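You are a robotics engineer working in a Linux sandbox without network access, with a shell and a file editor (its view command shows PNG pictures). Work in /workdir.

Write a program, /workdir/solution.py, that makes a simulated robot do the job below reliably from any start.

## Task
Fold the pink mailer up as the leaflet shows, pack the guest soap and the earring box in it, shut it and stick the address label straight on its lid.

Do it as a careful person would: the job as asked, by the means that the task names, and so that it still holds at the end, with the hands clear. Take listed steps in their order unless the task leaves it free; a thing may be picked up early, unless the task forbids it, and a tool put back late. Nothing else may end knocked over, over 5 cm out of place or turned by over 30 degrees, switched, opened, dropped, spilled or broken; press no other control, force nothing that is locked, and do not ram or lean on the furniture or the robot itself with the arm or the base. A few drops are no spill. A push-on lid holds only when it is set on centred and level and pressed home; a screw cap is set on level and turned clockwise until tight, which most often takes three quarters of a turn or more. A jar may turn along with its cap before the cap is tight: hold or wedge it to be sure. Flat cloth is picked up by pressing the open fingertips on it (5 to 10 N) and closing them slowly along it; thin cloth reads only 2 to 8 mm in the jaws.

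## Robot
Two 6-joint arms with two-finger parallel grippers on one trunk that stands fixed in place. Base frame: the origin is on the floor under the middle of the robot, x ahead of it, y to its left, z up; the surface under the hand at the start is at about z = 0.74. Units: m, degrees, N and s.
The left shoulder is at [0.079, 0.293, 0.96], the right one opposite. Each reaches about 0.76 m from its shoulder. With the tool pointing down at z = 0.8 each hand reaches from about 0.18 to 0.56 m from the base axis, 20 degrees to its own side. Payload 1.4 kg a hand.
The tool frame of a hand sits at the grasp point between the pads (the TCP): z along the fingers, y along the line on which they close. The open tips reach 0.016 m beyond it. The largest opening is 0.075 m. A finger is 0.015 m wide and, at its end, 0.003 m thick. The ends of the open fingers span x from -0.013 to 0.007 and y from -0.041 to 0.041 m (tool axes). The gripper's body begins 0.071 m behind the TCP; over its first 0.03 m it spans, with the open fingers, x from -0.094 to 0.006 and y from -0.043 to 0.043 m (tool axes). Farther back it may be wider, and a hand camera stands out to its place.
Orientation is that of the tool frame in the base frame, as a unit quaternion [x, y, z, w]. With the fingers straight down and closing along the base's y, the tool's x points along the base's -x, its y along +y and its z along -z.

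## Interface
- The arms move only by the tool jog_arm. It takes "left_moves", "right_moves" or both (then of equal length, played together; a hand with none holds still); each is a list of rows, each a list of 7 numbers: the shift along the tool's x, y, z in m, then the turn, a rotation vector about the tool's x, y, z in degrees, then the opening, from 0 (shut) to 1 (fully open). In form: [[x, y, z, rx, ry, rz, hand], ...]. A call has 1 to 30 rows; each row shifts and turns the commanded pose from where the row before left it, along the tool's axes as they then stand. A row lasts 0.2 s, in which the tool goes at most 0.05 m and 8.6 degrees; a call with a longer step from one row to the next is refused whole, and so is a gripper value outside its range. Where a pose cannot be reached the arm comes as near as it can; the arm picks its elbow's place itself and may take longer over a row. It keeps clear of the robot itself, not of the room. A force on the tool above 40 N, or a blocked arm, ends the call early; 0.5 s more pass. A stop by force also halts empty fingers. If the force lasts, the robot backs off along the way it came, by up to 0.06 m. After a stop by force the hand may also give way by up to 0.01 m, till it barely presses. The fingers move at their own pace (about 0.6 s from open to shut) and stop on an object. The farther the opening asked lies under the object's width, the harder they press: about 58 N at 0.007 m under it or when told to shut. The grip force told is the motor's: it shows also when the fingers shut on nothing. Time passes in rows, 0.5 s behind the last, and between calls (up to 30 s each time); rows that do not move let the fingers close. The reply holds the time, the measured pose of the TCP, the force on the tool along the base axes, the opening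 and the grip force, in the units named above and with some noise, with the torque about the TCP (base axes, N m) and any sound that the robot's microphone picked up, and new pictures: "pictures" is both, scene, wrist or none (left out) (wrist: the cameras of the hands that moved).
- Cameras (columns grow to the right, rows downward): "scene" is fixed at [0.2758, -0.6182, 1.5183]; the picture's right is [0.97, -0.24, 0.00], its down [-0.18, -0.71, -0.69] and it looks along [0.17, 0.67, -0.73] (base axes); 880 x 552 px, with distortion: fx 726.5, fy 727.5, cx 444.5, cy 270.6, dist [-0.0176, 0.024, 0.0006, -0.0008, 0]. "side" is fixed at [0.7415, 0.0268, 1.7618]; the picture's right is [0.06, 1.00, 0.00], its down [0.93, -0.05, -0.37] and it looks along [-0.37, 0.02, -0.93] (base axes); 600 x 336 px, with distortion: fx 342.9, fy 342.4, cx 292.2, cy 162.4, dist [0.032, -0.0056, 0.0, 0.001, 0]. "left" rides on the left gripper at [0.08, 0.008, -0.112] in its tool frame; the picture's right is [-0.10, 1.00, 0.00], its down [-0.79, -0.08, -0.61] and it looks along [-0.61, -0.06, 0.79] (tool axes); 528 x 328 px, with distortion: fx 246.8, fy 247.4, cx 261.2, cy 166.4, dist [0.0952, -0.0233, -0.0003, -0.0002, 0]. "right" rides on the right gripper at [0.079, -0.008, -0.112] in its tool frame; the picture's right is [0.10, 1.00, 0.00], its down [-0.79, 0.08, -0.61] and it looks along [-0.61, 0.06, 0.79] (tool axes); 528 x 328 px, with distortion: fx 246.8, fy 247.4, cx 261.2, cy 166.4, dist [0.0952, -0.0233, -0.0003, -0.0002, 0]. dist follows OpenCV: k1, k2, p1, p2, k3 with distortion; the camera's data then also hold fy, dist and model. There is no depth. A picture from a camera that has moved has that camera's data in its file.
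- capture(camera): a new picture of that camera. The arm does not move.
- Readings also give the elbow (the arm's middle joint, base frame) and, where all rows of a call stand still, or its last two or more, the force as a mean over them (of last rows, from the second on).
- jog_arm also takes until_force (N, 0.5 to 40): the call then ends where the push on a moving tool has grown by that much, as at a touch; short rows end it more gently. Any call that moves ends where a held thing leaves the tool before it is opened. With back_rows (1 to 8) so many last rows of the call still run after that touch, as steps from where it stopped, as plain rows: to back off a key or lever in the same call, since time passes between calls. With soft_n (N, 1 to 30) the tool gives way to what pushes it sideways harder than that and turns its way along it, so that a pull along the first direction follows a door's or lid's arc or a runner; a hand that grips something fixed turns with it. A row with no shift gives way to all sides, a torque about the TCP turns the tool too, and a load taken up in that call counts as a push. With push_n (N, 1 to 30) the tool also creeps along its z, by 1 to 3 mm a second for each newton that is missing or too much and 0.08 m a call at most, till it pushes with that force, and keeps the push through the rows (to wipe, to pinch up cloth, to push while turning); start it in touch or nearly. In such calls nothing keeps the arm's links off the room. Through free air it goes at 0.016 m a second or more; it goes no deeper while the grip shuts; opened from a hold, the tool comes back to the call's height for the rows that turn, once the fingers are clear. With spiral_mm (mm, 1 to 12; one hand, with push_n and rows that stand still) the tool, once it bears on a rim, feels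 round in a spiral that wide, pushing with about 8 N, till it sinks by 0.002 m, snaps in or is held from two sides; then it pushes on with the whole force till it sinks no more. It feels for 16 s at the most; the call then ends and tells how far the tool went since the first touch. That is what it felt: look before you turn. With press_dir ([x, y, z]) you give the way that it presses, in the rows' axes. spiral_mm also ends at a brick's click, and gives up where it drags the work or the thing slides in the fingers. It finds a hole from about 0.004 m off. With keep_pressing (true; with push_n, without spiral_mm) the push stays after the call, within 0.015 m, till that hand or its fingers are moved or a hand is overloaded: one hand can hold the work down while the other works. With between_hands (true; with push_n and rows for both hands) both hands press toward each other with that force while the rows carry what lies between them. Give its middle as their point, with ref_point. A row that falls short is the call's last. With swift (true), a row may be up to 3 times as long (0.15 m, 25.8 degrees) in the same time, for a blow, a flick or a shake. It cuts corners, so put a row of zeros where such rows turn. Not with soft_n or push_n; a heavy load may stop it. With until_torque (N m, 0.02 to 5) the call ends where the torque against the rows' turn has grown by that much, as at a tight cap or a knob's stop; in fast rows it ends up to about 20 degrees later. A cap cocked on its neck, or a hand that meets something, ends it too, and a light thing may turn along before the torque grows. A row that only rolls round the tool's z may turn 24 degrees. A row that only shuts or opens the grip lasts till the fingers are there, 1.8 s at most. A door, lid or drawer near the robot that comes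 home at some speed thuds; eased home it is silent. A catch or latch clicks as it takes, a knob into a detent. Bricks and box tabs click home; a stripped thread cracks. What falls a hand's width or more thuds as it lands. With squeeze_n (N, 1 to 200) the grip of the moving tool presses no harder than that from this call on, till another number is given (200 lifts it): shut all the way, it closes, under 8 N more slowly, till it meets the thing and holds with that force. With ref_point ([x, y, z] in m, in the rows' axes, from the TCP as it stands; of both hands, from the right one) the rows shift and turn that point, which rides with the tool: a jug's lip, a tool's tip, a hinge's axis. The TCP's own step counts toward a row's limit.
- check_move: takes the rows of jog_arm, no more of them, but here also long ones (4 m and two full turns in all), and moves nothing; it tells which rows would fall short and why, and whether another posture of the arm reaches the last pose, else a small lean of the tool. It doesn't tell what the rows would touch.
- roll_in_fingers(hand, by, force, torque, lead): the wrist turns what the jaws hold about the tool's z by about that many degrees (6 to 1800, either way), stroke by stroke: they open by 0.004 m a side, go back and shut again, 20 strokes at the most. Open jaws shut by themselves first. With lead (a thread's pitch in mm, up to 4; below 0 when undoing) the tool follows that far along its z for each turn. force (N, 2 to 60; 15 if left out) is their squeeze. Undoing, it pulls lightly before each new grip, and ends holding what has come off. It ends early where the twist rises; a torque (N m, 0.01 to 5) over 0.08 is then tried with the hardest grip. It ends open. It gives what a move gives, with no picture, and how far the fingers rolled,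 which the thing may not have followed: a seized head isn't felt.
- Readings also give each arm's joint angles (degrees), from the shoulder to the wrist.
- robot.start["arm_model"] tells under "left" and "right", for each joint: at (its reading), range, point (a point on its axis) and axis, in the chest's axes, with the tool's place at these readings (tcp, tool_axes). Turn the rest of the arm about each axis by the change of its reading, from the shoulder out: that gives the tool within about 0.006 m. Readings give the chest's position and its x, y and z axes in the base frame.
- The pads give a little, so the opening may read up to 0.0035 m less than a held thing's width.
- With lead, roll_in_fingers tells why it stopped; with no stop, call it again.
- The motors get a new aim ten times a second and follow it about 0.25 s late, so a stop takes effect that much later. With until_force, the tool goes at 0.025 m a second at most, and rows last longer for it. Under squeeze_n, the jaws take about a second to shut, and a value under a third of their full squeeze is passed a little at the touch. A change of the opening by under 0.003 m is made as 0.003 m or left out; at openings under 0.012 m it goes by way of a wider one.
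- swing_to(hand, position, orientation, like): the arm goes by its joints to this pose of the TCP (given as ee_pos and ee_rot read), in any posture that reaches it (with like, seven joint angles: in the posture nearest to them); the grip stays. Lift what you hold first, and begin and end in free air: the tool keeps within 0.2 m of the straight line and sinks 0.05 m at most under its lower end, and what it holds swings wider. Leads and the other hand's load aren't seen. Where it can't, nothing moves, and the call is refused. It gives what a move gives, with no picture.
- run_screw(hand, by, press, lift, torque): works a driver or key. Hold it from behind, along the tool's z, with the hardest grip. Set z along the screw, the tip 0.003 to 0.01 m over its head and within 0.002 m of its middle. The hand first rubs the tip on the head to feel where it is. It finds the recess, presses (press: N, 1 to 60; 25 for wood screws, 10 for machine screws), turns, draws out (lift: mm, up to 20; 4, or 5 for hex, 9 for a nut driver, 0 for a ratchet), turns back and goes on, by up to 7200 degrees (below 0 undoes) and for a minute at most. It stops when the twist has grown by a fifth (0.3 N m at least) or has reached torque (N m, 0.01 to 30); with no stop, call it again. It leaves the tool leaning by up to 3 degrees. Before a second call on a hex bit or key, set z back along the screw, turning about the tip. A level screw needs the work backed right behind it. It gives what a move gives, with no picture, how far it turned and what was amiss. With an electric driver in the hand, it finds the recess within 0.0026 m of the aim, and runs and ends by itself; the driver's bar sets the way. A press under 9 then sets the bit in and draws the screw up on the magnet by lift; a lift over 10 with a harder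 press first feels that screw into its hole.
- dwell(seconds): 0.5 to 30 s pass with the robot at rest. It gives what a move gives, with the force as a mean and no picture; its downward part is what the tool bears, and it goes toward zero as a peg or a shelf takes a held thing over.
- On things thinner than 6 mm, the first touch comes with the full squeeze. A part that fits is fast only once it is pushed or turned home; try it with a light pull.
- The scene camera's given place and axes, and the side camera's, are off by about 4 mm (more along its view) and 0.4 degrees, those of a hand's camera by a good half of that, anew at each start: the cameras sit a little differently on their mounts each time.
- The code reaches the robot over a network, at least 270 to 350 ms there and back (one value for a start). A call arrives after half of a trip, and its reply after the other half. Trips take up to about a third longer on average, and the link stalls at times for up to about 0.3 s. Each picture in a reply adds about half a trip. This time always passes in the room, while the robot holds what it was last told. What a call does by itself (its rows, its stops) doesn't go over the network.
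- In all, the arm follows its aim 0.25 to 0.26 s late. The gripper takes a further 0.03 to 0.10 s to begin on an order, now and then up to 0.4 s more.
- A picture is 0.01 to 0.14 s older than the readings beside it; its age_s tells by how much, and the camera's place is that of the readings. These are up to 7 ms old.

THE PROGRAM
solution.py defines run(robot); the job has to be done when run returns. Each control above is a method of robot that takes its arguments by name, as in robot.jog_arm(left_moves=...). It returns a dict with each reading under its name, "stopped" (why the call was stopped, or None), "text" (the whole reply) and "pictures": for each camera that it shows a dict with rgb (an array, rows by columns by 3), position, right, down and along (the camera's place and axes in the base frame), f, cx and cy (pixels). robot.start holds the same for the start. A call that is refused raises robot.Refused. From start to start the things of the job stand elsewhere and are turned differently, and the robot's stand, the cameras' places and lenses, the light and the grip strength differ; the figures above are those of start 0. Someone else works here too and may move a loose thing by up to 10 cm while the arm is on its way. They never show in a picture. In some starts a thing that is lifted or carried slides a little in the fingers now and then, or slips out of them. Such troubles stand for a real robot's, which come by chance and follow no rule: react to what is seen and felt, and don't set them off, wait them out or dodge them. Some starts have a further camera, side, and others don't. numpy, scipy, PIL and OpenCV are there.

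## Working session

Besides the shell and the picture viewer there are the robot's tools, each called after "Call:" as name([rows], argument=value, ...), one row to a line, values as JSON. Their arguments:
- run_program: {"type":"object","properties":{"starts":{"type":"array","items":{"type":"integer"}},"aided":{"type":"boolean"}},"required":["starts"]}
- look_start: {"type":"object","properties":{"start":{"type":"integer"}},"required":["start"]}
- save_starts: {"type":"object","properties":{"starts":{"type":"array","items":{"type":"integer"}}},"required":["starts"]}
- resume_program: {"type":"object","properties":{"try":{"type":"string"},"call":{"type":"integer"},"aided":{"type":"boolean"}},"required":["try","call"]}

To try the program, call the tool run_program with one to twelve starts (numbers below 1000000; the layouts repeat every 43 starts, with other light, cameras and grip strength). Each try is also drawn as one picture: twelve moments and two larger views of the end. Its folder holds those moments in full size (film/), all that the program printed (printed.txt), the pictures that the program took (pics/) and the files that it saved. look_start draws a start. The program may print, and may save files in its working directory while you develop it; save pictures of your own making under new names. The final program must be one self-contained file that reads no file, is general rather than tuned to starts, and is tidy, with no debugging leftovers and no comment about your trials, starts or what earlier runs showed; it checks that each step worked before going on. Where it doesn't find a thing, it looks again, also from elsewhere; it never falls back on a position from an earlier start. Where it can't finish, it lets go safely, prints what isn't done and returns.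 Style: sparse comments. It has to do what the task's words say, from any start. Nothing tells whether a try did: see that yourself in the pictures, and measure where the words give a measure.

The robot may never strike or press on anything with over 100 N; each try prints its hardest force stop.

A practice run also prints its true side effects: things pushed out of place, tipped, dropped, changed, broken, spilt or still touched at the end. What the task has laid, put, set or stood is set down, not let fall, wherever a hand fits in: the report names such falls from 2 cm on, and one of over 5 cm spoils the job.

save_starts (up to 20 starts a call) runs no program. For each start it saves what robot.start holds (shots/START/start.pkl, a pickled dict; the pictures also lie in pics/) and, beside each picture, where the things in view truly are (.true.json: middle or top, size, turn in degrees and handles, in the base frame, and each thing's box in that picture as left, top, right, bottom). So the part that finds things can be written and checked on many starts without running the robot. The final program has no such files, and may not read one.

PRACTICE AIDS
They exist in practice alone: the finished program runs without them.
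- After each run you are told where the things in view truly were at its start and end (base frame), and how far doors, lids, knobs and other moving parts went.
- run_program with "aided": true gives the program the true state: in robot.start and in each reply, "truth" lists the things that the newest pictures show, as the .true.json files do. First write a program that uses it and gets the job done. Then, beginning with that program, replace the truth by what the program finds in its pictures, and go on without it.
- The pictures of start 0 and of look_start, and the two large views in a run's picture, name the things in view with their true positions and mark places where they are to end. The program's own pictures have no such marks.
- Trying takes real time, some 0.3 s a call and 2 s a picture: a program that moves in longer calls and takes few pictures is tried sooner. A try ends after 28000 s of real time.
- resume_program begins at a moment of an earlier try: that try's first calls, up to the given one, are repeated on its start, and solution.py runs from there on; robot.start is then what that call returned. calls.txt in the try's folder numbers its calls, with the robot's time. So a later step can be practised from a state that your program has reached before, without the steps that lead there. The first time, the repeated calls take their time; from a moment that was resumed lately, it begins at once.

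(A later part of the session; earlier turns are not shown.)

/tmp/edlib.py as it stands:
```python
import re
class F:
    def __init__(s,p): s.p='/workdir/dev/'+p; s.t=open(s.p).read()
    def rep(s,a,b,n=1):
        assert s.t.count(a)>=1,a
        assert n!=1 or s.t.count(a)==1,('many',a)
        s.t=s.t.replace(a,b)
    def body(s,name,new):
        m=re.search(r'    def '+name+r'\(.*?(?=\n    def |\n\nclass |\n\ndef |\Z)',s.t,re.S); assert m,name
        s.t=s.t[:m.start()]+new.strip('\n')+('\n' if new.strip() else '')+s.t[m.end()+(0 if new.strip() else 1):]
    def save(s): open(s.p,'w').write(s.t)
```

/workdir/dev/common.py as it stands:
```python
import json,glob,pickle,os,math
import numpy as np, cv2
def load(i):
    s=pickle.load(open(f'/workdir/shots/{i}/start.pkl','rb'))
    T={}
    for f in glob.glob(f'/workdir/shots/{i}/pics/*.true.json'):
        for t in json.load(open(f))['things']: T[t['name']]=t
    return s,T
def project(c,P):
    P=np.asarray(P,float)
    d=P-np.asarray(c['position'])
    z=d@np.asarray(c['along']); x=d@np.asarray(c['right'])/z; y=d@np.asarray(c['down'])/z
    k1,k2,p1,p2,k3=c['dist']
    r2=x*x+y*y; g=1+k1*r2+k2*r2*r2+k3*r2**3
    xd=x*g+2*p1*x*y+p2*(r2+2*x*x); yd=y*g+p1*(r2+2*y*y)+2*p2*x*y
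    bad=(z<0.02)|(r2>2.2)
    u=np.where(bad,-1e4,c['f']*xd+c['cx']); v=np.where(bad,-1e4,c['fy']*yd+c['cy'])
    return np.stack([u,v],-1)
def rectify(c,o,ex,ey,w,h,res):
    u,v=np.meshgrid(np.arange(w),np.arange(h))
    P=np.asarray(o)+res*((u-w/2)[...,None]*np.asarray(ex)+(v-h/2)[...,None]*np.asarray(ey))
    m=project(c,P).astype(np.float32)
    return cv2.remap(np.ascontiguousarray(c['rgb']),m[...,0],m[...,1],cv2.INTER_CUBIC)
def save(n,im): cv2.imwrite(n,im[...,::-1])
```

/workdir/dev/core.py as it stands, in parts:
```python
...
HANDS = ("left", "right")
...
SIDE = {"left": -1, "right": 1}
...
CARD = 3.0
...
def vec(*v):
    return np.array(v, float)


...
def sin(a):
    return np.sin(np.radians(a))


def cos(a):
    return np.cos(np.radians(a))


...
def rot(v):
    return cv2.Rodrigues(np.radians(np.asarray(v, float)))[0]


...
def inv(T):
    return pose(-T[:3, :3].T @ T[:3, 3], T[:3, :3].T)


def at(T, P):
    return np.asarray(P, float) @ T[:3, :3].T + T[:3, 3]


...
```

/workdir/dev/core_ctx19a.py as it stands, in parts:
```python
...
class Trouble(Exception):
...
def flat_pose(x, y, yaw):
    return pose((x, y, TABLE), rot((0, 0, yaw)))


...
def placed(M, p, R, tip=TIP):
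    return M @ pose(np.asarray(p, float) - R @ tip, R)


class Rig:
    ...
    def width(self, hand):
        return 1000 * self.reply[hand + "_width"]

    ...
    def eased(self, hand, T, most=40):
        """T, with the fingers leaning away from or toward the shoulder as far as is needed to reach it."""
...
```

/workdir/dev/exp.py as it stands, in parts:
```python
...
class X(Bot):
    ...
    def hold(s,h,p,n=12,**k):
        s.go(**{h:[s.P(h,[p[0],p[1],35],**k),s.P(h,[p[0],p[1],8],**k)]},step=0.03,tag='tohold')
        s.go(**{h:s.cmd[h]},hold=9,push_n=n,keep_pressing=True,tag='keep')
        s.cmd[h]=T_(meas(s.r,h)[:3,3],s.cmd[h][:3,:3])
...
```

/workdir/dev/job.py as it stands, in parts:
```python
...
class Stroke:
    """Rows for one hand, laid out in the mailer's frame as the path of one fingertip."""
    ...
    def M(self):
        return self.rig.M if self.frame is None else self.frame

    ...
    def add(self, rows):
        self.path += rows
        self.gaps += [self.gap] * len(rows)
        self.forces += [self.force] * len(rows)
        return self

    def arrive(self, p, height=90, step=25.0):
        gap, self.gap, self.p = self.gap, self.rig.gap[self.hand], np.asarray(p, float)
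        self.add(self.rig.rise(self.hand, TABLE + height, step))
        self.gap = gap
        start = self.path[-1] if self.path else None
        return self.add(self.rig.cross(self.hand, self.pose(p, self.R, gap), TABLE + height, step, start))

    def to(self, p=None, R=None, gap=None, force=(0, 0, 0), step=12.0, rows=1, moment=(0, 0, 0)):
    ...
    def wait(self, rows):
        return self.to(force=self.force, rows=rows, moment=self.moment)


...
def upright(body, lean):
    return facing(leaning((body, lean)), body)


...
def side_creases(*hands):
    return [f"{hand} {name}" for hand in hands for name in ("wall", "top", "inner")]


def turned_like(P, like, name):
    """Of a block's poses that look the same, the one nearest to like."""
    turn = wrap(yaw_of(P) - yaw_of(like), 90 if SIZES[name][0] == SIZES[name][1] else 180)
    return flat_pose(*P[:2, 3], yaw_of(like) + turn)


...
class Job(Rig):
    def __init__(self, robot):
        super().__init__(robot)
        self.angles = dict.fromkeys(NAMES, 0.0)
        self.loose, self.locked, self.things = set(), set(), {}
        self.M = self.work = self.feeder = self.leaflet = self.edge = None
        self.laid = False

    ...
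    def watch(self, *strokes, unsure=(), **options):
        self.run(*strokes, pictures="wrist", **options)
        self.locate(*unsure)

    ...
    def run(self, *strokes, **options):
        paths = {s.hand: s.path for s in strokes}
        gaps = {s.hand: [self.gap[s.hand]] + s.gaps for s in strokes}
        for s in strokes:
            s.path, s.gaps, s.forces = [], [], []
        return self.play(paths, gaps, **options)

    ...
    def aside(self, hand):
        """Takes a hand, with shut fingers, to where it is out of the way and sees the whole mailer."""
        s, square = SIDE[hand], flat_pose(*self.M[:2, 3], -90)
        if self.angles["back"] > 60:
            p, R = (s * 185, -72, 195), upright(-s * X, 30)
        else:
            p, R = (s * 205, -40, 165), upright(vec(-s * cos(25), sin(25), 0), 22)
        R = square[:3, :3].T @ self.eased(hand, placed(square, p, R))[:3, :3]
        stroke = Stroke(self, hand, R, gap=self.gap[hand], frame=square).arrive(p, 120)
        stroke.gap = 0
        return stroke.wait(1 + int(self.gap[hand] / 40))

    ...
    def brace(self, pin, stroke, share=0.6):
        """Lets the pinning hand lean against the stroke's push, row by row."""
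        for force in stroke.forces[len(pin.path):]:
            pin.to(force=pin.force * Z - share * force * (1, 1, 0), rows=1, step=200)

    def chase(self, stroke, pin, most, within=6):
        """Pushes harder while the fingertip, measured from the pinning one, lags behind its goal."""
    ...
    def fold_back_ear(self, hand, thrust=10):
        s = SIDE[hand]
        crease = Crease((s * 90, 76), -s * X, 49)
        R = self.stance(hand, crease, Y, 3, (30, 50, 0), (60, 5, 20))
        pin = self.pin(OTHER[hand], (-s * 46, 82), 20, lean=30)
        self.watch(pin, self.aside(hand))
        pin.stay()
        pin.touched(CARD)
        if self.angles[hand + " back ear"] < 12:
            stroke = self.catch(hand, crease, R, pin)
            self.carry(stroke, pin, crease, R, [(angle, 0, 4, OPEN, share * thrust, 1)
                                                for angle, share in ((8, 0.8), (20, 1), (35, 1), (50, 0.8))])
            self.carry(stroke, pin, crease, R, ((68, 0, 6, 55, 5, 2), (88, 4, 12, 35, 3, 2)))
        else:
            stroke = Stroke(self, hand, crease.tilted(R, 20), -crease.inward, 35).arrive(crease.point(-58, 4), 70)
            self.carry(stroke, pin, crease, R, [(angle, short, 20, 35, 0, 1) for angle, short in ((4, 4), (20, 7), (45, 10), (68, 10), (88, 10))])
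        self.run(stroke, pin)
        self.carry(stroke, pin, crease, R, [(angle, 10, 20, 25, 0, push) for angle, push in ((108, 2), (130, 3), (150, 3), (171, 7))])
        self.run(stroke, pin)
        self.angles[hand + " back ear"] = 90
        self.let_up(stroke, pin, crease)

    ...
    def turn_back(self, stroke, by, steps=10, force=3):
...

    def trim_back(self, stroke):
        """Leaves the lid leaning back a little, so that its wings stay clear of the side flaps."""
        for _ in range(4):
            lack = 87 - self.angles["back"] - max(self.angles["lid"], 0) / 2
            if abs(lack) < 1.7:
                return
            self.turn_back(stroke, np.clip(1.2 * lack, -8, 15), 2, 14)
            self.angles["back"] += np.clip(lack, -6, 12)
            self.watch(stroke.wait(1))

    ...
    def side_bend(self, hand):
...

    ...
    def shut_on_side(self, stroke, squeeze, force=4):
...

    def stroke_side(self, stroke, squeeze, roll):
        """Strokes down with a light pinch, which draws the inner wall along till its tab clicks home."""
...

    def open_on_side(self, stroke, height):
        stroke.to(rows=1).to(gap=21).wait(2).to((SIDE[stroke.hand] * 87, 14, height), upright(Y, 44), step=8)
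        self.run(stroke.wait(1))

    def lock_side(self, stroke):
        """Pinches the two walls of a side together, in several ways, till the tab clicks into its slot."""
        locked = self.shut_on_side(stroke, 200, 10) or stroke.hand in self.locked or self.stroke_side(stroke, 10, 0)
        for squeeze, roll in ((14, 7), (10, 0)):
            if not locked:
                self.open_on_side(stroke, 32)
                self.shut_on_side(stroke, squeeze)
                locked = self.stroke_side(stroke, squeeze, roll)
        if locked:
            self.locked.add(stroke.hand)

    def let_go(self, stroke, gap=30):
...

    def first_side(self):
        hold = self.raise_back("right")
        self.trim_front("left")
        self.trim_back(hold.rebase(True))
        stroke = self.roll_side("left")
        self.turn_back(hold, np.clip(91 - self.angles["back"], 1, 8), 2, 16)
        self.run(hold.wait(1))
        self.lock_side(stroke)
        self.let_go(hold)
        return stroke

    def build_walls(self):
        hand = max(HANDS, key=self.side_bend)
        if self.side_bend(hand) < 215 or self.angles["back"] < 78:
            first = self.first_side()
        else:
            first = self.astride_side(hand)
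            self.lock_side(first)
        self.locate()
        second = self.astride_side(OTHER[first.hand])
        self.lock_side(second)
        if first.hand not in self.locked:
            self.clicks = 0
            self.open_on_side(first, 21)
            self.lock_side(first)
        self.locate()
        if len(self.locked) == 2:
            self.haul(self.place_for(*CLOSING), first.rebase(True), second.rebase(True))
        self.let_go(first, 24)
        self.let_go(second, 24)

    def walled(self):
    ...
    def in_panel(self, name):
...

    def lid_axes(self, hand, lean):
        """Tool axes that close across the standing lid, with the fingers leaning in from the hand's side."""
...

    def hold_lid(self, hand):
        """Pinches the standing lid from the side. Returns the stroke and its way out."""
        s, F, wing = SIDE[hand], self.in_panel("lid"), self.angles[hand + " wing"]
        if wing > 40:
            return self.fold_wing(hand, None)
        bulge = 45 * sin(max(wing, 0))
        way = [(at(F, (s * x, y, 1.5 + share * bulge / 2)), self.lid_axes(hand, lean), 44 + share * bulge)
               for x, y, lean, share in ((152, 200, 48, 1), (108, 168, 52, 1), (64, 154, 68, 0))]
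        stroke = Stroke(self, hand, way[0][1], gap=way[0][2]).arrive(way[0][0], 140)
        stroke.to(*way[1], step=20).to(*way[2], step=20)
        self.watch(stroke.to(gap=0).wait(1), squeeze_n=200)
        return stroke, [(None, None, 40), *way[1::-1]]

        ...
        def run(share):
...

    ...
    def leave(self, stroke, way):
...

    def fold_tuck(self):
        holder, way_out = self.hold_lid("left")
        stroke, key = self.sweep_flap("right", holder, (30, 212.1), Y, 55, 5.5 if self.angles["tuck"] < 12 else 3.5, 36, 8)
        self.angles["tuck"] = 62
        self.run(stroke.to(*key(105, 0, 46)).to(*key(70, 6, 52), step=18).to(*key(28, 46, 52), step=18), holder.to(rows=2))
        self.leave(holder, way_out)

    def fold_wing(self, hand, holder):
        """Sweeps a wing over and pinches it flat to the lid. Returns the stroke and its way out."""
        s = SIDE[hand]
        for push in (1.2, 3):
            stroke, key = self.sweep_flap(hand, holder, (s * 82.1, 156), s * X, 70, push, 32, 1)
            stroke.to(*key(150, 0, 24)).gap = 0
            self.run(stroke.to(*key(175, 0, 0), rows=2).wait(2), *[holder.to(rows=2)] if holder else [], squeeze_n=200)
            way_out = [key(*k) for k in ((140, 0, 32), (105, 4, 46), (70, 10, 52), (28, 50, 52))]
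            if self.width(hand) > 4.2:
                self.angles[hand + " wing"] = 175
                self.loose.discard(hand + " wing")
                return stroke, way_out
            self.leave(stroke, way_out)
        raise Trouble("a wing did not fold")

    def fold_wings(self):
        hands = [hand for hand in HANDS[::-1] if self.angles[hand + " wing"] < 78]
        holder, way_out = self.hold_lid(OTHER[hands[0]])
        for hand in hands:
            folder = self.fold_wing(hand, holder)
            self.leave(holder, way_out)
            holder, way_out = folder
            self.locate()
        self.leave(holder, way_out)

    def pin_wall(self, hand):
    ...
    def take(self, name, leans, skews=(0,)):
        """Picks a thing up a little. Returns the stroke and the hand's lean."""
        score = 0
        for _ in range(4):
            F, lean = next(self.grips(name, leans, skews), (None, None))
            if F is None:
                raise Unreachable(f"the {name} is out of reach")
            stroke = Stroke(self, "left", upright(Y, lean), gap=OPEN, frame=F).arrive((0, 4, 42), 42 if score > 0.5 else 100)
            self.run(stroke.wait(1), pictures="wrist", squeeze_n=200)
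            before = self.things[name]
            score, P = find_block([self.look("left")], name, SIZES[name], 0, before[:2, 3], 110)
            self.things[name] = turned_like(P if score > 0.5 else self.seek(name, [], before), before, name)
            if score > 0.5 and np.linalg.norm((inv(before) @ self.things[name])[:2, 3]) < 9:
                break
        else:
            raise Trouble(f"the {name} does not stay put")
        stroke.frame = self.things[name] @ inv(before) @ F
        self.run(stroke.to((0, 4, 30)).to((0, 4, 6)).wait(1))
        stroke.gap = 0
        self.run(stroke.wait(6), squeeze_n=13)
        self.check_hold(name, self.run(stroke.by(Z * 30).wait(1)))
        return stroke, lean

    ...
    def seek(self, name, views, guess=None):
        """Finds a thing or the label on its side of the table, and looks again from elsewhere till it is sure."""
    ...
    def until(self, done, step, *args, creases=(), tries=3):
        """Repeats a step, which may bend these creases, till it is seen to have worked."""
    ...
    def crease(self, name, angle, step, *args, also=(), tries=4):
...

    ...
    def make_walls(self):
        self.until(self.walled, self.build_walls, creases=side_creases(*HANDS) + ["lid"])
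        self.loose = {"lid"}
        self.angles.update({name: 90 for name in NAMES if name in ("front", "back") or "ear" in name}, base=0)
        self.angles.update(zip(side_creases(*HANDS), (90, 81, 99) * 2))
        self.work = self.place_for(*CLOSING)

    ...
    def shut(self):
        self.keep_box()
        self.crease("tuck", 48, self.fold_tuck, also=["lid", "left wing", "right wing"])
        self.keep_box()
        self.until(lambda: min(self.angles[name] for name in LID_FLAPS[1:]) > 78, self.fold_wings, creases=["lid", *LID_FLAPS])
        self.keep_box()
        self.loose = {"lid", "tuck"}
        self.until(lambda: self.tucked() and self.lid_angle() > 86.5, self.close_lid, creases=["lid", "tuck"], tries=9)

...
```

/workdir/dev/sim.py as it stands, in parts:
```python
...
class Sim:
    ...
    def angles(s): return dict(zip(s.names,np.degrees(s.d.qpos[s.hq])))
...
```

```bash
cd /workdir; python3 dev/show.py 056 "SWEEP|hold_lid|fold_tuck|sweep_flap|run:|chase|leave" 2>&1 | cut -c1-190 | sed 's/ soap([^)]*)//; s/ box([^)]*)//' | awk '/^==/{n=0} {n++; if(n<26) print}' | grep -v '^$' | head -110
```

```text
== 056_start131
== 056_start134
45 150s chase:327 l[-34 -12 56] F[0 1 3] w30 r[31 19 3] F[0 3 21] w0 M(1,7,-2) B=15 F=116 LBE=92 RBE=87
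46 151s chase:327 l[-37 -27 49] F[0 -3 3] w30 r[31 20 2] F[-1 1 22] w0 M(1,7,-2) F=99
47 153s chase:327 l[-36 -27 49] F[-2 -6 0] w30 r[30 19 3] F[2 -2 21] w0 M(1,7,-2) 
== 056_start135
44 137s chase:327 l[-36 -15 55] F[-1 -2 3] w30 r[34 19 3] F[0 3 19] w0 M(-9,3,-3) B=22 F=112 LBE=91 RBE=90 | SWEEP 125
170 512s sweep_flap:683 l[-66 60 108] F[0 0 1] w2 r[27 22 192] F[2 -5 -1] w50 M(-5,9,1) B=90 F=89 LBE=89 LFE=89 LI=97 LT=82 LW=90 RFE=90 RI=100 RT=
171 514s chase:327 l[-63 56 108] F[0 1 0] w2 r[26 38 196] F[1 -5 -1] w50 M(-4,4,1) T=-13
172 516s chase:327 l[-63 53 107] F[1 -1 2] w2 r[26 42 197] F[3 -8 -1] w49 M(-4,2,2) T=-15
173 518s sweep_flap:688 l[-65 57 108] F[-1 9 1] w2 r[22 38 151] F[0 -5 13] w47 M(-3,3,4,t4) LWg=-3 T=-32
174 522s fold_tuck:701 l[-64 54 108] F[-2 3 2] w2 r[25 38 240] F[0 1 -2] w52 M(-5,0,2,t2) T=-14
175 525s leave:694 l[-147 54 150] F[-2 6 0] w43 M(-5,0,2) LWg=-1 | SWEEP 125
179 540s sweep_flap:683 l[-63 54 108] F[-1 -8 0] w2 r[25 46 198] F[2 0 1] w49 M(-6,1,-1) L=4 LWg=1 T=40
180 544s sweep_flap:688 l[-63 52 108] F[2 0 1] w2 r[32 35 137] F[2 -6 1] w54 M(-5,1,3) L=-1 T=108
181 547s fold_tuck:701 l[-43 46 146] F[7 1 14] w2 r[36 18 216] F[-9 8 -14] w54 M(46,-7,-3,t19) L=-3 LWg=-2 T=106
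182 550s leave:694 l[-148 50 150] F[1 0 -3] w43 M(42,22,-3,t22) LWg=2
203 607s sweep_flap:688 l[-64 53 106] F[-1 -1 1] w2 r[62 46 109] F[2 1 1] w48 M(-8,-0,1) L=-0 RWg=124 T=64
205 613s leave:694 l[-149 54 153] F[2 -8 0] w44 M(-15,-5,-1) LWg=-1 RWg=172
208 620s sweep_flap:688 l[-64 45 108] F[-1 0 1] w48 r[52 51 108] F[2 -1 0] w5 M(-16,0,-3) L=-2 LWg=128
210 626s leave:694 r[153 37 111] F[-1 5 -1] w52 M(-8,-1,4,t1) L=-0 LWg=172 RWg=103
213 631s leave:694 l[-151 35 110] F[-2 6 -1] w52 M(-8,-3,0) LWg=102
== 056_start138
61 190s chase:327 l[-39 -15 52] F[-3 -4 2] w30 r[30 23 3] F[3 2 22] w0 M(-0,20,-6) B=24 F=107 LBE=91 RBE=89
73 214s chase:327 l[-36 -22 50] F[1 1 1] w30 r[34 25 4] F[0 1 20] w0 M(2,12,-1) F=76 LFE=-10 RFE=-10
84 246s chase:327 l[-37 -24 49] F[0 -3 1] w30 r[33 26 4] F[1 -1 22] w0 M(0,11,-1) F=115
== 056_start141
53 172s chase:327 l[-36 -15 57] F[-3 -4 3] w30 r[33 18 3] F[1 1 22] w0 M(-3,7,-2) B=24 F=110 LBE=91 RBE=90
== 056_start143
46 146s chase:327 l[-42 -15 54] F[-3 -4 2] w30 r[31 23 4] F[1 3 19] w0 M(-8,21,-7) B=25 F=97 LBE=91 RBE=90 T=2
== 056_start146
66 202s chase:327 l[-35 -16 53] F[1 -4 4] w30 r[42 10 1] F[-2 3 19] w0 M(12,15,-9) B=18 F=98 LBE=90 RBE=88 | SWEEP 110
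205 577s sweep_flap:683 l[-64 57 106] F[-3 -5 0] w3 r[27 56 199] F[4 2 0] w50 M(14,4,-5) B=90 F=89 L=2 LFE=90 LI=99 LT=81 LW=90 LWg=4 RBE=90 RFE=9
206 579s chase:327 l[-64 59 107] F[-2 -9 0] w3 r[28 51 197] F[2 8 2] w50 M(15,6,-6) T=35
207 583s sweep_flap:688 l[-64 56 106] F[1 2 2] w2 r[31 35 146] F[0 -5 0] w54 M(18,7,-2) L=-2 LWg=0 T=106
208 586s fold_tuck:701 l[-43 58 142] F[3 -1 10] w2 r[37 32 220] F[-5 3 -16] w55 M(69,10,-3,t17) LWg=4
209 589s leave:694 l[-146 56 152] F[2 -5 -1] w44 M(61,32,-3,t19) L=-4 LWg=1 T=102
== 056_start151
45 142s chase:327 l[-37 -14 56] F[0 -2 3] w30 r[32 20 0] F[-1 4 20] w0 M(-4,4,-3) B=22 F=108 LBE=91 RBE=89
46 143s chase:327 l[-35 -20 53] F[-2 -3 2] w30 r[32 21 0] F[-1 2 19] w0 M(-4,4,-3) F=102
== 056_start156
47 150s chase:327 l[-36 -14 55] F[-2 -4 2] w30 r[32 19 3] F[1 3 20] w0 M(-2,7,-1) B=22 F=113 LBE=91 RBE=89
48 152s chase:327 l[-33 -20 54] F[-2 -1 1] w30 r[31 20 3] F[3 -1 20] w0 M(-2,7,-1) F=108
== 056_start158
== 056_start164
75 210s chase:327 l[-35 -15 56] F[-3 -5 2] w30 r[34 18 1] F[2 3 21] w0 M(0,2,-4) B=24 F=111 LBE=91 RBE=90
76 212s chase:327 l[-36 -21 53] F[-2 -5 2] w30 r[33 20 2] F[0 1 21] w0 M(0,2,-4) F=103
== 056_start169
 | SWEEP 125
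214 626s sweep_flap:683 l[-65 56 106] F[-4 -5 -1] w2 r[27 52 197] F[4 2 0] w49 M(-0,18,-4) B=90 F=89 L=3 LBE=90 LFE=90 LI=97 LT=82 LW=90 LWg=2 RBE=90 
215 628s chase:327 l[-64 58 106] F[-2 -9 -1] w2 r[27 46 195] F[3 5 1] w49 M(1,19,-5) T=40
216 631s sweep_flap:688 l[-64 58 106] F[-1 5 1] w2 r[35 40 134] F[0 0 2] w48 M(2,22,-1) L=1 T=35
217 634s fold_tuck:701 l[-63 56 106] F[0 0 0] w2 r[25 35 239] F[1 0 -4] w53 M(2,20,-1) 
218 637s leave:694 l[-147 54 151] F[0 -2 -2] w44 M(2,20,-1)  | SWEEP 125
222 654s sweep_flap:688 l[-64 54 107] F[2 -5 1] w2 r[31 37 139] F[0 -2 4] w48 M(0,20,-1) T=122
223 657s fold_tuck:701 l[-64 53 107] F[1 -4 1] w2 r[24 36 240] F[-2 4 0] w52 M(-1,18,-1) T=66
224 661s leave:694 l[-147 50 150] F[1 -2 -1] w47 M(-1,18,-1) 
228 679s sweep_flap:688 l[-63 49 108] F[-3 3 2] w2 r[62 42 107] F[2 -1 2] w47 M(-1,16,-0) RWg=125
230 685s leave:694 l[-147 47 151] F[1 0 -1] w46 M(-8,15,-2) RWg=172
233 692s sweep_flap:688 l[-63 44 108] F[0 -6 1] w48 r[51 44 106] F[2 2 -2] w5 M(-8,15,-3) LWg=134
235 698s leave:694 r[152 32 109] F[-2 3 -1] w53 M(-0,17,1) LWg=172 RWg=103
238 703s leave:694 l[-152 34 109] F[0 3 -2] w52 M(0,19,-1) LWg=102
```

```bash
cd /workdir; export OMP_NUM_THREADS=1; cat > /tmp/e3.py <<'EOF'
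import sys; sys.path.insert(0,'/tmp')
from edlib import F
f=F('job.py')
f.body('sweep_flap','''
    def flap_keys(self, hand, hinge, out, lean, radius):
        """For a flap of the standing lid: its direction at an angle, and the key of a fingertip that sweeps it."""
        F = self.in_panel("lid")
        along = lambda angle: F[:3, :3] @ (out * cos(angle) + Z * sin(angle))

        def key(angle, more=0, gap=0):
            R = rot(X * np.interp(angle, (-12, 70), (18, 0))) @ self.lid_axes(hand, np.interp(angle, (75, 140), (50, lean)))
            return at(F, (*hinge, CARD / 2)) + (radius + more) * along(angle), R, gap

        return along, key
''')
f.body('fold_tuck','''
    def fold_tuck(self):
        holder, way_out = self.hold_lid("left")
        along, key = self.flap_keys("right", (30, 212.1), Y, 55, 36)
        push = 4.5 if self.angles["tuck"] < 12 else 3
        p, R, _ = key(-24, 56)
        stroke = Stroke(self, "right", R).arrive(p, 110).wait(1).to(*key(-38, 10), step=18)
        for angle, more, share in ((-14, 0, 0.3), (6, -1, 0.6), (28, 0, 0.9), (48, 3, 1)):
            stroke.to(*key(angle, more), force=share * push * along(90))
        self.brace(holder, stroke.wait(1), 0.7)
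        self.angles["tuck"] = 40
        self.watch(stroke, holder, unsure=["tuck"])
        if self.angles["tuck"] < 22:
            self.chase(stroke, holder, 11)
        for angle in (68, 90, 112):
            stroke.to(*key(angle, 1), force=push * along(angle + 90))
        self.brace(holder, stroke.wait(1), 0.7)
        self.run(stroke, holder)
        self.angles["tuck"] = 62
        self.run(stroke.to(*key(100)).to(*key(70, 6), step=18).to(*key(28, 46), step=18), holder.to(rows=2))
        self.leave(holder, way_out)
''')
f.body('fold_wing','''
    def fold_wing(self, hand, holder):
        """Sweeps a wing over and pinches it flat to the lid. Returns the stroke and its way out."""
        s, others = SIDE[hand], [holder] if holder else []
        for push in (1.2, 3):
            along, key = self.flap_keys(hand, (s * 82.1, 156), s * X, 70, 32)
            p, R, _ = key(-24, 44)
            stroke = Stroke(self, hand, R, along(90)).arrive(p, 110).to(*key(-36, 8), step=18)
            for angle, more, gap, share in ((-12, 0, 0, 0.3), (8, -1, 18, 0.6), (30, 0, 34, 0.9), (51, 1, 50, 1)):
                stroke.to(*key(angle, more, gap), force=share * push * along(90))
            for angle, gap, share in ((72, 56, 0.8), (92, 58, 0.5), (110, 56, 0.2), (125, 48, 0)):
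                stroke.to(*key(angle, 1, gap), force=push * (share * along(90) - (1 - share) * along(0)))
            for other in others:
                self.brace(other, stroke, 0.8)
            self.run(stroke, *others)
            stroke.to(*key(150, 0, 24)).gap = 0
            self.run(stroke.to(*key(175), rows=2).wait(2), *(other.to(rows=2) for other in others), squeeze_n=200)
            way_out = [key(*k) for k in ((140, 0, 32), (105, 4, 46), (70, 10, 52), (28, 50, 52))]
            if self.width(hand) > 4.2:
                self.angles[hand + " wing"] = 175
                self.loose.discard(hand + " wing")
                return stroke, way_out
            self.leave(stroke, way_out)
        raise Trouble("a wing did not fold")
''')
f.rep('self.crease("tuck", 48,','self.crease("tuck", 52,')
# latch
f.rep('''lack = 87 - self.angles["back"] - max(self.angles["lid"], 0) / 2
            if abs(lack) < 1.7:''','''lack = 85.5 - self.angles["back"] - np.clip(self.angles["lid"], -2, 5)
            if abs(lack) < 1.3:''')
f.body('open_on_side','')
f.body('lock_side','''
    def lock_side(self, stroke, roll=0):
        """Pinches the two walls of a side together and strokes down, till the tab clicks into its slot."""
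        pinch, squeeze = ((14, 4), 14) if roll else ((200, 10), 10)
        if self.shut_on_side(stroke, *pinch) or stroke.hand in self.locked or self.stroke_side(stroke, squeeze, roll):
            self.locked.add(stroke.hand)

    def relock_side(self, stroke, roll=0):
        if stroke.hand not in self.locked:
            self.clicks = 0
            stroke.to(rows=1).to(gap=21).wait(2).to((SIDE[stroke.hand] * 87, 14, 32 if roll else 21), upright(Y, 44), step=8)
            self.run(stroke.wait(1))
            self.lock_side(stroke, roll)
''')
f.rep('''        self.turn_back(hold, np.clip(91 - self.angles["back"], 1, 8), 2, 16)
        self.run(hold.wait(1))
        self.lock_side(stroke)
        self.let_go(hold)''','''        self.lock_side(stroke)
        if not self.locked:
            self.turn_back(hold, -3, 2, 16)
            self.run(hold.wait(1))
            self.relock_side(stroke)
        self.let_go(hold)''')
f.rep('''        if first.hand not in self.locked:
            self.clicks = 0
            self.open_on_side(first, 21)
            self.lock_side(first)
''','''        for roll, stroke in itertools.product((0, 7, 0), (second, first)):
            self.relock_side(stroke, roll)
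''')
f.rep('''        self.let_go(first, 24)
        self.let_go(second, 24)
''','''        for stroke in (first, second):
            self.let_go(stroke, 24 if stroke.hand in self.locked else 50)
''')
f.body('walled','')
f.rep('''        self.until(self.walled, self.build_walls, creases=side_creases(*HANDS) + ["lid"])
''','''        try:
            self.until(lambda: len(self.locked) == 2, self.build_walls, creases=side_creases(*HANDS) + ["lid"])
        except Trouble:
            if any(self.angles[hand + " wall"] < 82 or self.side_bend(hand) < 245 for hand in HANDS):
                raise
            self.doubts.append("a side wall's tab was not heard to click home")
''')
f.rep("self.laid = False","self.laid, self.doubts = False, []")
f.rep('''        s, square = SIDE[hand], flat_pose(*self.M[:2, 3], -90)
''','''        s = SIDE[hand]
''')
f.rep('''        R = square[:3, :3].T @ self.eased(hand, placed(square, p, R))[:3, :3]
        stroke = Stroke(self, hand, R, gap=self.gap[hand], frame=square).arrive(p, 120)
''','''        for share in (0, 0.35, 0.7, 1):
            square = flat_pose(*(self.M[:2, 3] + share * (vec(400, 0) - self.M[:2, 3])), -90)
            try:
                axes = square[:3, :3].T @ self.eased(hand, placed(square, p, R))[:3, :3]
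                stroke = Stroke(self, hand, axes, gap=self.gap[hand], frame=square).arrive(p, 120)
                break
            except Unreachable:
                if share == 1:
                    raise
''')
f.rep('''        score = 0
        for _ in range(4):
            F, lean''','''        score, near = 0, False
        for _ in range(4):
            F, lean''')
f.rep('''            self.things[name] = turned_like(P if score > 0.5 else self.seek(name, [], before), before, name)
            if score > 0.5 and np.linalg.norm((inv(before) @ self.things[name])[:2, 3]) < 9:
                break
''','''            if near and score <= 0.5:
                break
            self.things[name] = turned_like(P if score > 0.5 else self.seek(name, [], before), before, name)
            near = np.linalg.norm((inv(before) @ self.things[name])[:2, 3]) < 9
            if near and score > 0.5:
                break
''')
f.save()
EOF
python3 /tmp/e3.py; sed -n '/def lock_side/,/def in_panel/p' dev/job.py | head -80; python3 - <<'EOF'
import sys; sys.path.insert(0,'/workdir/dev')
import common
st,T=common.load(14)
for k,v in T.items(): print(k,{a:b for a,b in v.items() if a in('centre','size','yaw','tilt','top')})
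EOF
```

```text
    def lock_side(self, stroke, roll=0):
        """Pinches the two walls of a side together and strokes down, till the tab clicks into its slot."""
        pinch, squeeze = ((14, 4), 14) if roll else ((200, 10), 10)
        if self.shut_on_side(stroke, *pinch) or stroke.hand in self.locked or self.stroke_side(stroke, squeeze, roll):
            self.locked.add(stroke.hand)

    def relock_side(self, stroke, roll=0):
        if stroke.hand not in self.locked:
            self.clicks = 0
            stroke.to(rows=1).to(gap=21).wait(2).to((SIDE[stroke.hand] * 87, 14, 32 if roll else 21), upright(Y, 44), step=8)
            self.run(stroke.wait(1))
            self.lock_side(stroke, roll)

    def let_go(self, stroke, gap=30):
        stroke.to(rows=1).to(gap=gap).wait(1)
        self.run(stroke.by(vec(0, -16, 75), step=25))

    def first_side(self):
        hold = self.raise_back("right")
        self.trim_front("left")
        self.trim_back(hold.rebase(True))
        stroke = self.roll_side("left")
        self.lock_side(stroke)
        if not self.locked:
            self.turn_back(hold, -3, 2, 16)
            self.run(hold.wait(1))
            self.relock_side(stroke)
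        self.let_go(hold)
        return stroke

    def build_walls(self):
        hand = max(HANDS, key=self.side_bend)
        if self.side_bend(hand) < 215 or self.angles["back"] < 78:
            first = self.first_side()
        else:
            first = self.astride_side(hand)
            self.lock_side(first)
        self.locate()
        second = self.astride_side(OTHER[first.hand])
        self.lock_side(second)
        for roll, stroke in itertools.product((0, 7, 0), (second, first)):
            self.relock_side(stroke, roll)
        self.locate()
        if len(self.locked) == 2:
            self.haul(self.place_for(*CLOSING), first.rebase(True), second.rebase(True))
        for stroke in (first, second):
            self.let_go(stroke, 24 if stroke.hand in self.locked else 50)

    def in_panel(self, name):
pink mailer {'centre': [0.297, -0.007, 0.741], 'size': [0.186, 0.103, 0.003], 'yaw': -126.0, 'tilt': 0}
guest soap {'centre': [0.485, 0.228, 0.749], 'size': [0.07, 0.045, 0.018], 'yaw': -101.0, 'tilt': 0}
pink mailer inside {'top': [0.3, -0.009, 0.743], 'size': [0.142, 0.076], 'yaw': -126.0}
earring box {'centre': [0.32, 0.229, 0.749], 'size': [0.05, 0.05, 0.018], 'yaw': 180.0, 'tilt': 0}
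address label {'centre': [0.365, -0.405, 0.815], 'size': [0.09, 0.066, 0.0], 'yaw': -56.0, 'tilt': 0}
pink mailer left front ear {'centre': [0.299, 0.131, 0.741]}
pink mailer left outer wall {'centre': [0.37, 0.093, 0.741]}
pink mailer right outer wall {'centre': [0.223, -0.107, 0.741]}
pink mailer left wall top {'centre': [0.39, 0.12, 0.741]}
pink mailer right back ear {'centre': [0.295, -0.145, 0.741]}
pink mailer right wall top {'centre': [0.203, -0.134, 0.741]}
pink mailer left inner wall {'centre': [0.41, 0.147, 0.741]}
pink mailer front wall {'centre': [0.231, 0.041, 0.741]}
pink mailer right inner wall {'centre': [0.184, -0.161, 0.741]}
pink mailer right front ear {'centre': [0.165, -0.05, 0.741]}
pink mailer back wall {'centre': [0.363, -0.056, 0.741]}
```

```bash
cd /workdir; grep -n "STOP\|TROUBLE\|##\|feeder" runs/056_start143/log.txt | cut -c1-230 | head -30; python3 dev/show.py 056 "slide|bring_box" | cut -c1-200 | awk '/^==/{print;next} $2+0>480' | head -60
```

```text
13:## prepare 23s [287.9 -12. ] -127 167.0 [600.2 -94.2]
30:## arrange 59s [332.6 -34.8] -98 [345. -40.]
118:84 280s crease_side:432 r[200.1 -28.4  46.9] F[ 0  0 12] w74.5 M(-9,12,1,t24) B=24 LBE=91 LFE=92 LW=36 LWg=0 L=6 RBE=90 RFE=94 RI=0 RT=0 RW=2 STOP row 16 (right hand): the force on the tool passed its limit at 5
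119:TROUBLE stopped in row 16 (right hand): the force on the tool passed its limit at 59 N (the readings are from after th ['crease_side:432', 'run:247', 'play:834']
128:91 297s crease_side:432 r[196.5 -26.2  50.2] F[1 0 3] w74.7 M(-10,13,1,t24) B=24 LBE=91 LFE=92 LW=36 LWg=0 L=6 RBE=90 RFE=94 RI=0 RT=0 RW=2 STOP row 16 (right hand): the force on the tool passed its limit at 4
129:TROUBLE stopped in row 16 (right hand): the force on the tool passed its limit at 40 N (the readings are from after th ['crease_side:432', 'run:247', 'play:834']
138:98 314s crease_side:432 r[196.7 -26.9  46.4] F[ 0 -2 15] w74.2 M(-10,13,1,t24) B=24 LBE=91 LFE=92 LW=36 LWg=0 L=6 RBE=90 RFE=94 RI=0 RT=0 RW=2 STOP row 17 (right hand): the force on the tool passed its limit at 5
139:TROUBLE stopped in row 17 (right hand): the force on the tool passed its limit at 57 N (the readings are from after th ['crease_side:432', 'run:247', 'play:834']
148:105 331s crease_side:432 r[196.2 -25.8  46.4] F[-1 -3 13] w74.0 M(-10,13,1,t24) B=24 LBE=91 LFE=92 LW=35 LWg=0 L=6 RBE=90 RFE=94 RI=0 RT=0 RW=2 STOP row 17 (right hand): the force on the tool passed its limit at 5
149:TROUBLE stopped in row 17 (right hand): the force on the tool passed its limit at 57 N (the readings are from after th ['crease_side:432', 'run:247', 'play:834']
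156:TROUBLE crease side failed: stopped in row 17 (right hand): the force on the tool passed its limit at 57 N (the readin ['make_creases:1100', 'crease:1061', 'until:1058']
157:## FAILED make_creases
== 056_start131
175 506s slide:956 l[-90 34 118] F[5 20 9] w0 r[82 -13 43] F[-5 -12 -5] w10 M(3,-41,14,t2) !! left hand out of reach: row 12 (row 12: the arm would meet the robot's body; short by 0.01 m and 0 degrees
== 056_start134
179 519s slide:956 l[-4 119 133] F[0 2 -3] w0 r[84 4 51] F[3 -2 3] w17 M(-17,-16,3,t36) STOP row 12 L at 41 B=79 F=79 L=10 LBE=89 LFE=89 LI=67 LT=44 LW=51 LWg=2 RBE=90 RFE=90 RI=122 RT=57 RW=90
== 056_start135
185 561s slide:956 l[-104 -6 51] F[-14 -6 11] w0 r[92 -3 51] F[3 2 6] w0 M(-15,26,1) soap(-53,28,12,-89,t0) box(8,28,12,86,t0) B=90 F=90 LBE=91 LFE=91 LI=97 LT=82 LW=90 RBE=90 RFE=90 RI=100 RT=79 RW=9
187 566s slide:972 l[-111 -21 48] F[1 3 1] w0 r[112 -29 46] F[-1 3 -2] w0 M(-6,5,-1) box(15,8,12,83,t0) LBE=89 LFE=89
189 572s slide:956 l[-99 -4 51] F[-9 -2 10] w0 r[96 -4 50] F[9 -2 6] w0 M(-9,24,-0) soap(-48,27,12,-91,t0) box(13,26,12,84,t0) LBE=91 LFE=91
193 578s slide:972 l[-114 -32 46] F[1 3 -1] w0 r[111 -26 47] F[-3 3 -2] w0 M(-7,0,1) soap(-47,3,12,-89,t0) box(14,3,12,86,t0) LBE=89 LFE=89
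195 584s slide:956 l[-98 -4 50] F[-10 -1 9] w0 r[98 -4 50] F[6 3 7] w0 M(-7,17,-2) soap(-47,20,12,-91,t0) box(15,18,12,84,t0) LBE=91 LFE=91
199 591s slide:972 l[-113 -16 48] F[2 2 1] w0 r[113 -20 47] F[-3 3 -2] w0 M(-6,6,-1) soap(-47,8,12,-90,t0) box(15,6,12,85,t0) LBE=89 LFE=89
215 639s slide:956 l[-100 -2 50] F[-10 0 9] w0 r[96 -3 51] F[9 -4 5] w0 M(-9,21,-1) soap(-50,21,12,-90,t0) box(12,19,12,85,t0) LBE=91 LFE=91 LWg=102 RWg=103 T=64
217 643s slide:972 l[-113 -26 48] F[0 1 2] w0 r[113 -22 48] F[-2 4 -2] w0 M(-7,1,2) soap(-49,-1,12,-87,t0) box(14,0,12,88,t0) LBE=89 LFE=89
219 650s slide:956 l[-99 -3 50] F[-10 -4 8] w0 r[97 -4 52] F[7 -1 6] w0 M(-8,19,-2) soap(-49,18,12,-90,t0) box(13,16,12,84,t0) LBE=91 LFE=91
223 656s slide:972 l[-114 -30 48] F[1 4 -1] w0 r[116 -26 48] F[-2 4 -2] w0 M(-7,-1,1) box(13,-3,12,87,t0) LBE=89 LFE=89 RI=102
225 662s slide:956 l[-98 -2 51] F[-10 -3 8] w0 r[97 -4 52] F[9 -4 5] w0 M(-7,17,-3) soap(-50,15,12,-90,t0) box(13,12,12,84,t0) LBE=91 LFE=91
229 668s slide:972 l[-112 -26 49] F[0 2 1] w0 r[113 -19 49] F[-3 3 -2] w0 M(-6,1,2) soap(-50,-6,12,-85,t0) box(13,-3,12,89,t0) LBE=89 LFE=89 RT=77
== 056_start138
== 056_start141
168 519s slide:956 l[10 121 142] F[4 -3 0] w0 r[87 18 55] F[9 -6 6] w22 M(-6,-1,6,t32) STOP row 13 L at 52 B=87 F=91 L=6 LBE=89 LFE=90 LI=100 LT=80 LW=90 RBE=90 RFE=90 RI=113 RT=67 RW=90
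== 056_start143
== 056_start146
212 600s slide:956 l[-100 -4 49] F[-11 -5 9] w0 r[92 -2 52] F[7 -4 4] w0 M(11,26,-3) soap(-51,31,12,-90,t0) box(11,33,12,-90,t0) B=90 F=90 LBE=90 LFE=90 LI=99 LT=80 LW=90 RBE=90 RFE=90 RI=102 RT=77 RW
216 606s slide:972 l[-115 -31 48] F[0 0 2] w0 r[112 -28 48] F[-2 4 -2] w0 M(13,3,-3) soap(-49,5,12,-90,t0) box(14,9,12,-89,t0) 
218 612s slide:956 l[-98 -3 49] F[-11 -3 11] w0 r[94 -4 52] F[9 -4 5] w0 M(15,28,-4) soap(-49,31,12,-91,t0) box(15,32,12,-92,t0) 
222 618s slide:972 l[-110 -31 49] F[0 -4 0] w0 r[112 -30 49] F[-2 5 -1] w0 M(16,6,-2) soap(-47,6,12,-89,t0) box(15,11,12,-90,t0) 
224 625s slide:956 l[-99 -2 49] F[-11 0 10] w0 r[94 -4 52] F[5 1 5] w0 M(14,25,-6) soap(-49,25,12,-91,t0) box(14,26,12,-93,t0) 
228 631s slide:972 l[-112 -30 48] F[0 0 2] w0 r[112 -30 46] F[-2 4 -1] w0 M(14,5,-2) soap(-48,2,12,-88,t0) 
== 056_start151
181 506s slide:956 l[-79 45 116] F[6 21 11] w0 r[81 -10 43] F[-4 -13 -4] w9 M(-2,-39,13,t4) !! left hand out of reach: row 12 (row 12: the arm would meet the robot's body; short by 0.016 m and 0 degre
== 056_start156
184 519s slide:956 l[-98 6 92] F[-3 6 3] w0 r[92 -11 46] F[3 -3 1] w9 M(21,-52,23,t1) STOP row 14 L at 44 !! left hand out of reach: row 13 (row 13: the arm would meet the robot's body; short by 0.004
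194 536s slide:956 l[-42 47 176] F[2 7 -2] w0 r[70 -12 139] F[-3 2 -1] w0 M(10,-3,2) !! left hand out of reach: row 7 (row 7: the arm would meet the other arm; short by 0.021 m and 0 degrees) !! right
wall 4702
== 056_start158
198 526s slide:956 l[-77 31 122] F[1 9 4] w0 r[92 0 48] F[2 -2 2] w10 M(14,-34,15) STOP row 14 L at 47 !! left hand out of reach: row 14 (row 14: the arm would meet the robot's body; short by 0.015 m 
== 056_start164
== 056_start169
240 711s slide:956 l[-99 -3 50] F[-10 -3 10] w0 r[94 -3 50] F[8 -2 7] w0 M(-2,36,-3) soap(-38,21,11,89,t0) box(27,21,11,89,t0) B=91 F=89 L=2 LBE=90 LFE=90 LI=97 LT=82 LW=90 LWg=102 RBE=90 RFE=90 RI=10
244 717s slide:972 l[-109 -21 48] F[1 2 1] w0 r[114 -25 46] F[-2 3 -2] w0 M(2,22,-1) box(30,8,11,89,t0) 
246 724s slide:956 l[-99 -3 51] F[-10 -5 10] w0 r[94 -4 50] F[8 -5 4] w0 M(-2,37,-2) soap(-38,19,11,89,t0) box(27,21,11,89,t0) 
250 729s slide:972 l[-109 -33 49] F[1 4 -1] w0 r[114 -30 47] F[-2 4 -1] w0 M(0,15,0) soap(-36,-4,12,91,t0) box(29,1,12,91,t0) 
252 736s slide:956 l[-99 -4 50] F[-10 -3 10] w0 r[94 -3 50] F[9 -4 4] w0 M(-3,36,-2) soap(-39,17,12,89,t0) box(27,19,12,88,t0) 
256 742s slide:972 l[-113 -27 46] F[1 3 -1] w0 r[110 -19 47] F[-3 3 0] w0 M(-1,18,-1) 
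```

```bash
cd /workdir; ls runs/056_start143 runs/056_start143/film; sed -n 112,119p runs/056_start143/log.txt | cut -c1-260; cat dev/pics.py
```

```text
runs/056_start143:
calls.txt
film.png
log.txt
printed.txt
sights.pkl
solution.py
states.pkl
80 265s crease_side:432 l[-79.7  29.6 156.9] F[-3 -5 -1] w74.9 M(-7,14,0,t25) B=25 LBE=91 LFE=92 LI=7 LT=7 LW=74 L=6 RBE=90 RFE=94 RW=3 RWg=0
81 267s crease_side:434 l[-171.5   33.   157.4] F[ 0  1 -3] w74.9 M(-7,14,0,t24) B=24 F=82 LBE=91 LFE=92 LI=1 LT=1 L=6 RBE=90 RFE=94 RW=4 RWg=0
82 270s retreat:277 l[-198.9  -43.1  168.8] F[0 1 0] w0.0 r[203.4 -37.6 167.5] F[-1  3  1] w0.0 M(-6,12,0,t20) LBE=91 LFE=92 LI=1 LT=1 LW=36 RBE=90 RFE=94 RI=0 RT=0 RW=1
   seeF 0.88 0.4s [0 0 1]
83 276s watch:234 l[-27.8  85.2   7.8] F[ 0  1 18] w0.0 r[202.5 -37.1 167.2] F[ 0 -1  1] w0.0 M(-6,14,1,t24) B=24 F=82 LBE=91 LFE=92 LT=1 LW=36 LWg=0 L=6 RBE=90 RWg=0 T=2
   see 0.71 0.0s [ 3  1 -1] L:0/6
84 280s crease_side:432 r[200.1 -28.4  46.9] F[ 0  0 12] w74.5 M(-9,12,1,t24) B=24 LBE=91 LFE=92 LW=36 LWg=0 L=6 RBE=90 RFE=94 RI=0 RT=0 RW=2 STOP row 16 (right hand): the force on the tool passed its limit at 5
TROUBLE stopped in row 16 (right hand): the force on the tool passed its limit at 59 N (the readings are from after th ['crease_side:432', 'run:247', 'play:834']
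"pics.py RUN n:cam n:cam ... [s=scale] [w=cols]"
import sys,pickle,numpy as np,cv2
L={e['n']:e for e in pickle.load(open(f'/workdir/runs/{sys.argv[1]}/log.pkl','rb'))}; o=dict(a.split('=') for a in sys.argv[2:] if '=' in a); sc=float(o.get('s',1)); ims=[]
for a in sys.argv[2:]:
    if '=' in a: continue
    n,c=a.split(':'); c={'l':'left','r':'right','s':'scene','d':'side'}[c]; p=L[int(n)]['pictures'].get(c)
    im=np.zeros((328,528,3),np.uint8) if p is None else np.ascontiguousarray(p['rgb']); im=cv2.resize(im,(int(528*sc),int(328*sc)),interpolation=cv2.INTER_CUBIC if sc>1 else cv2.INTER_AREA); cv2.putText(im,a,(4,14),0,.5,(255,255,0),1); ims.append(im)
W=int(o.get('w',3)); ims+=[ims[0]*0]*(-len(ims)%W); cv2.imwrite('/workdir/out/a.png',np.vstack([np.hstack(ims[i:i+W]) for i in range(0,len(ims),W)])[...,::-1])
```

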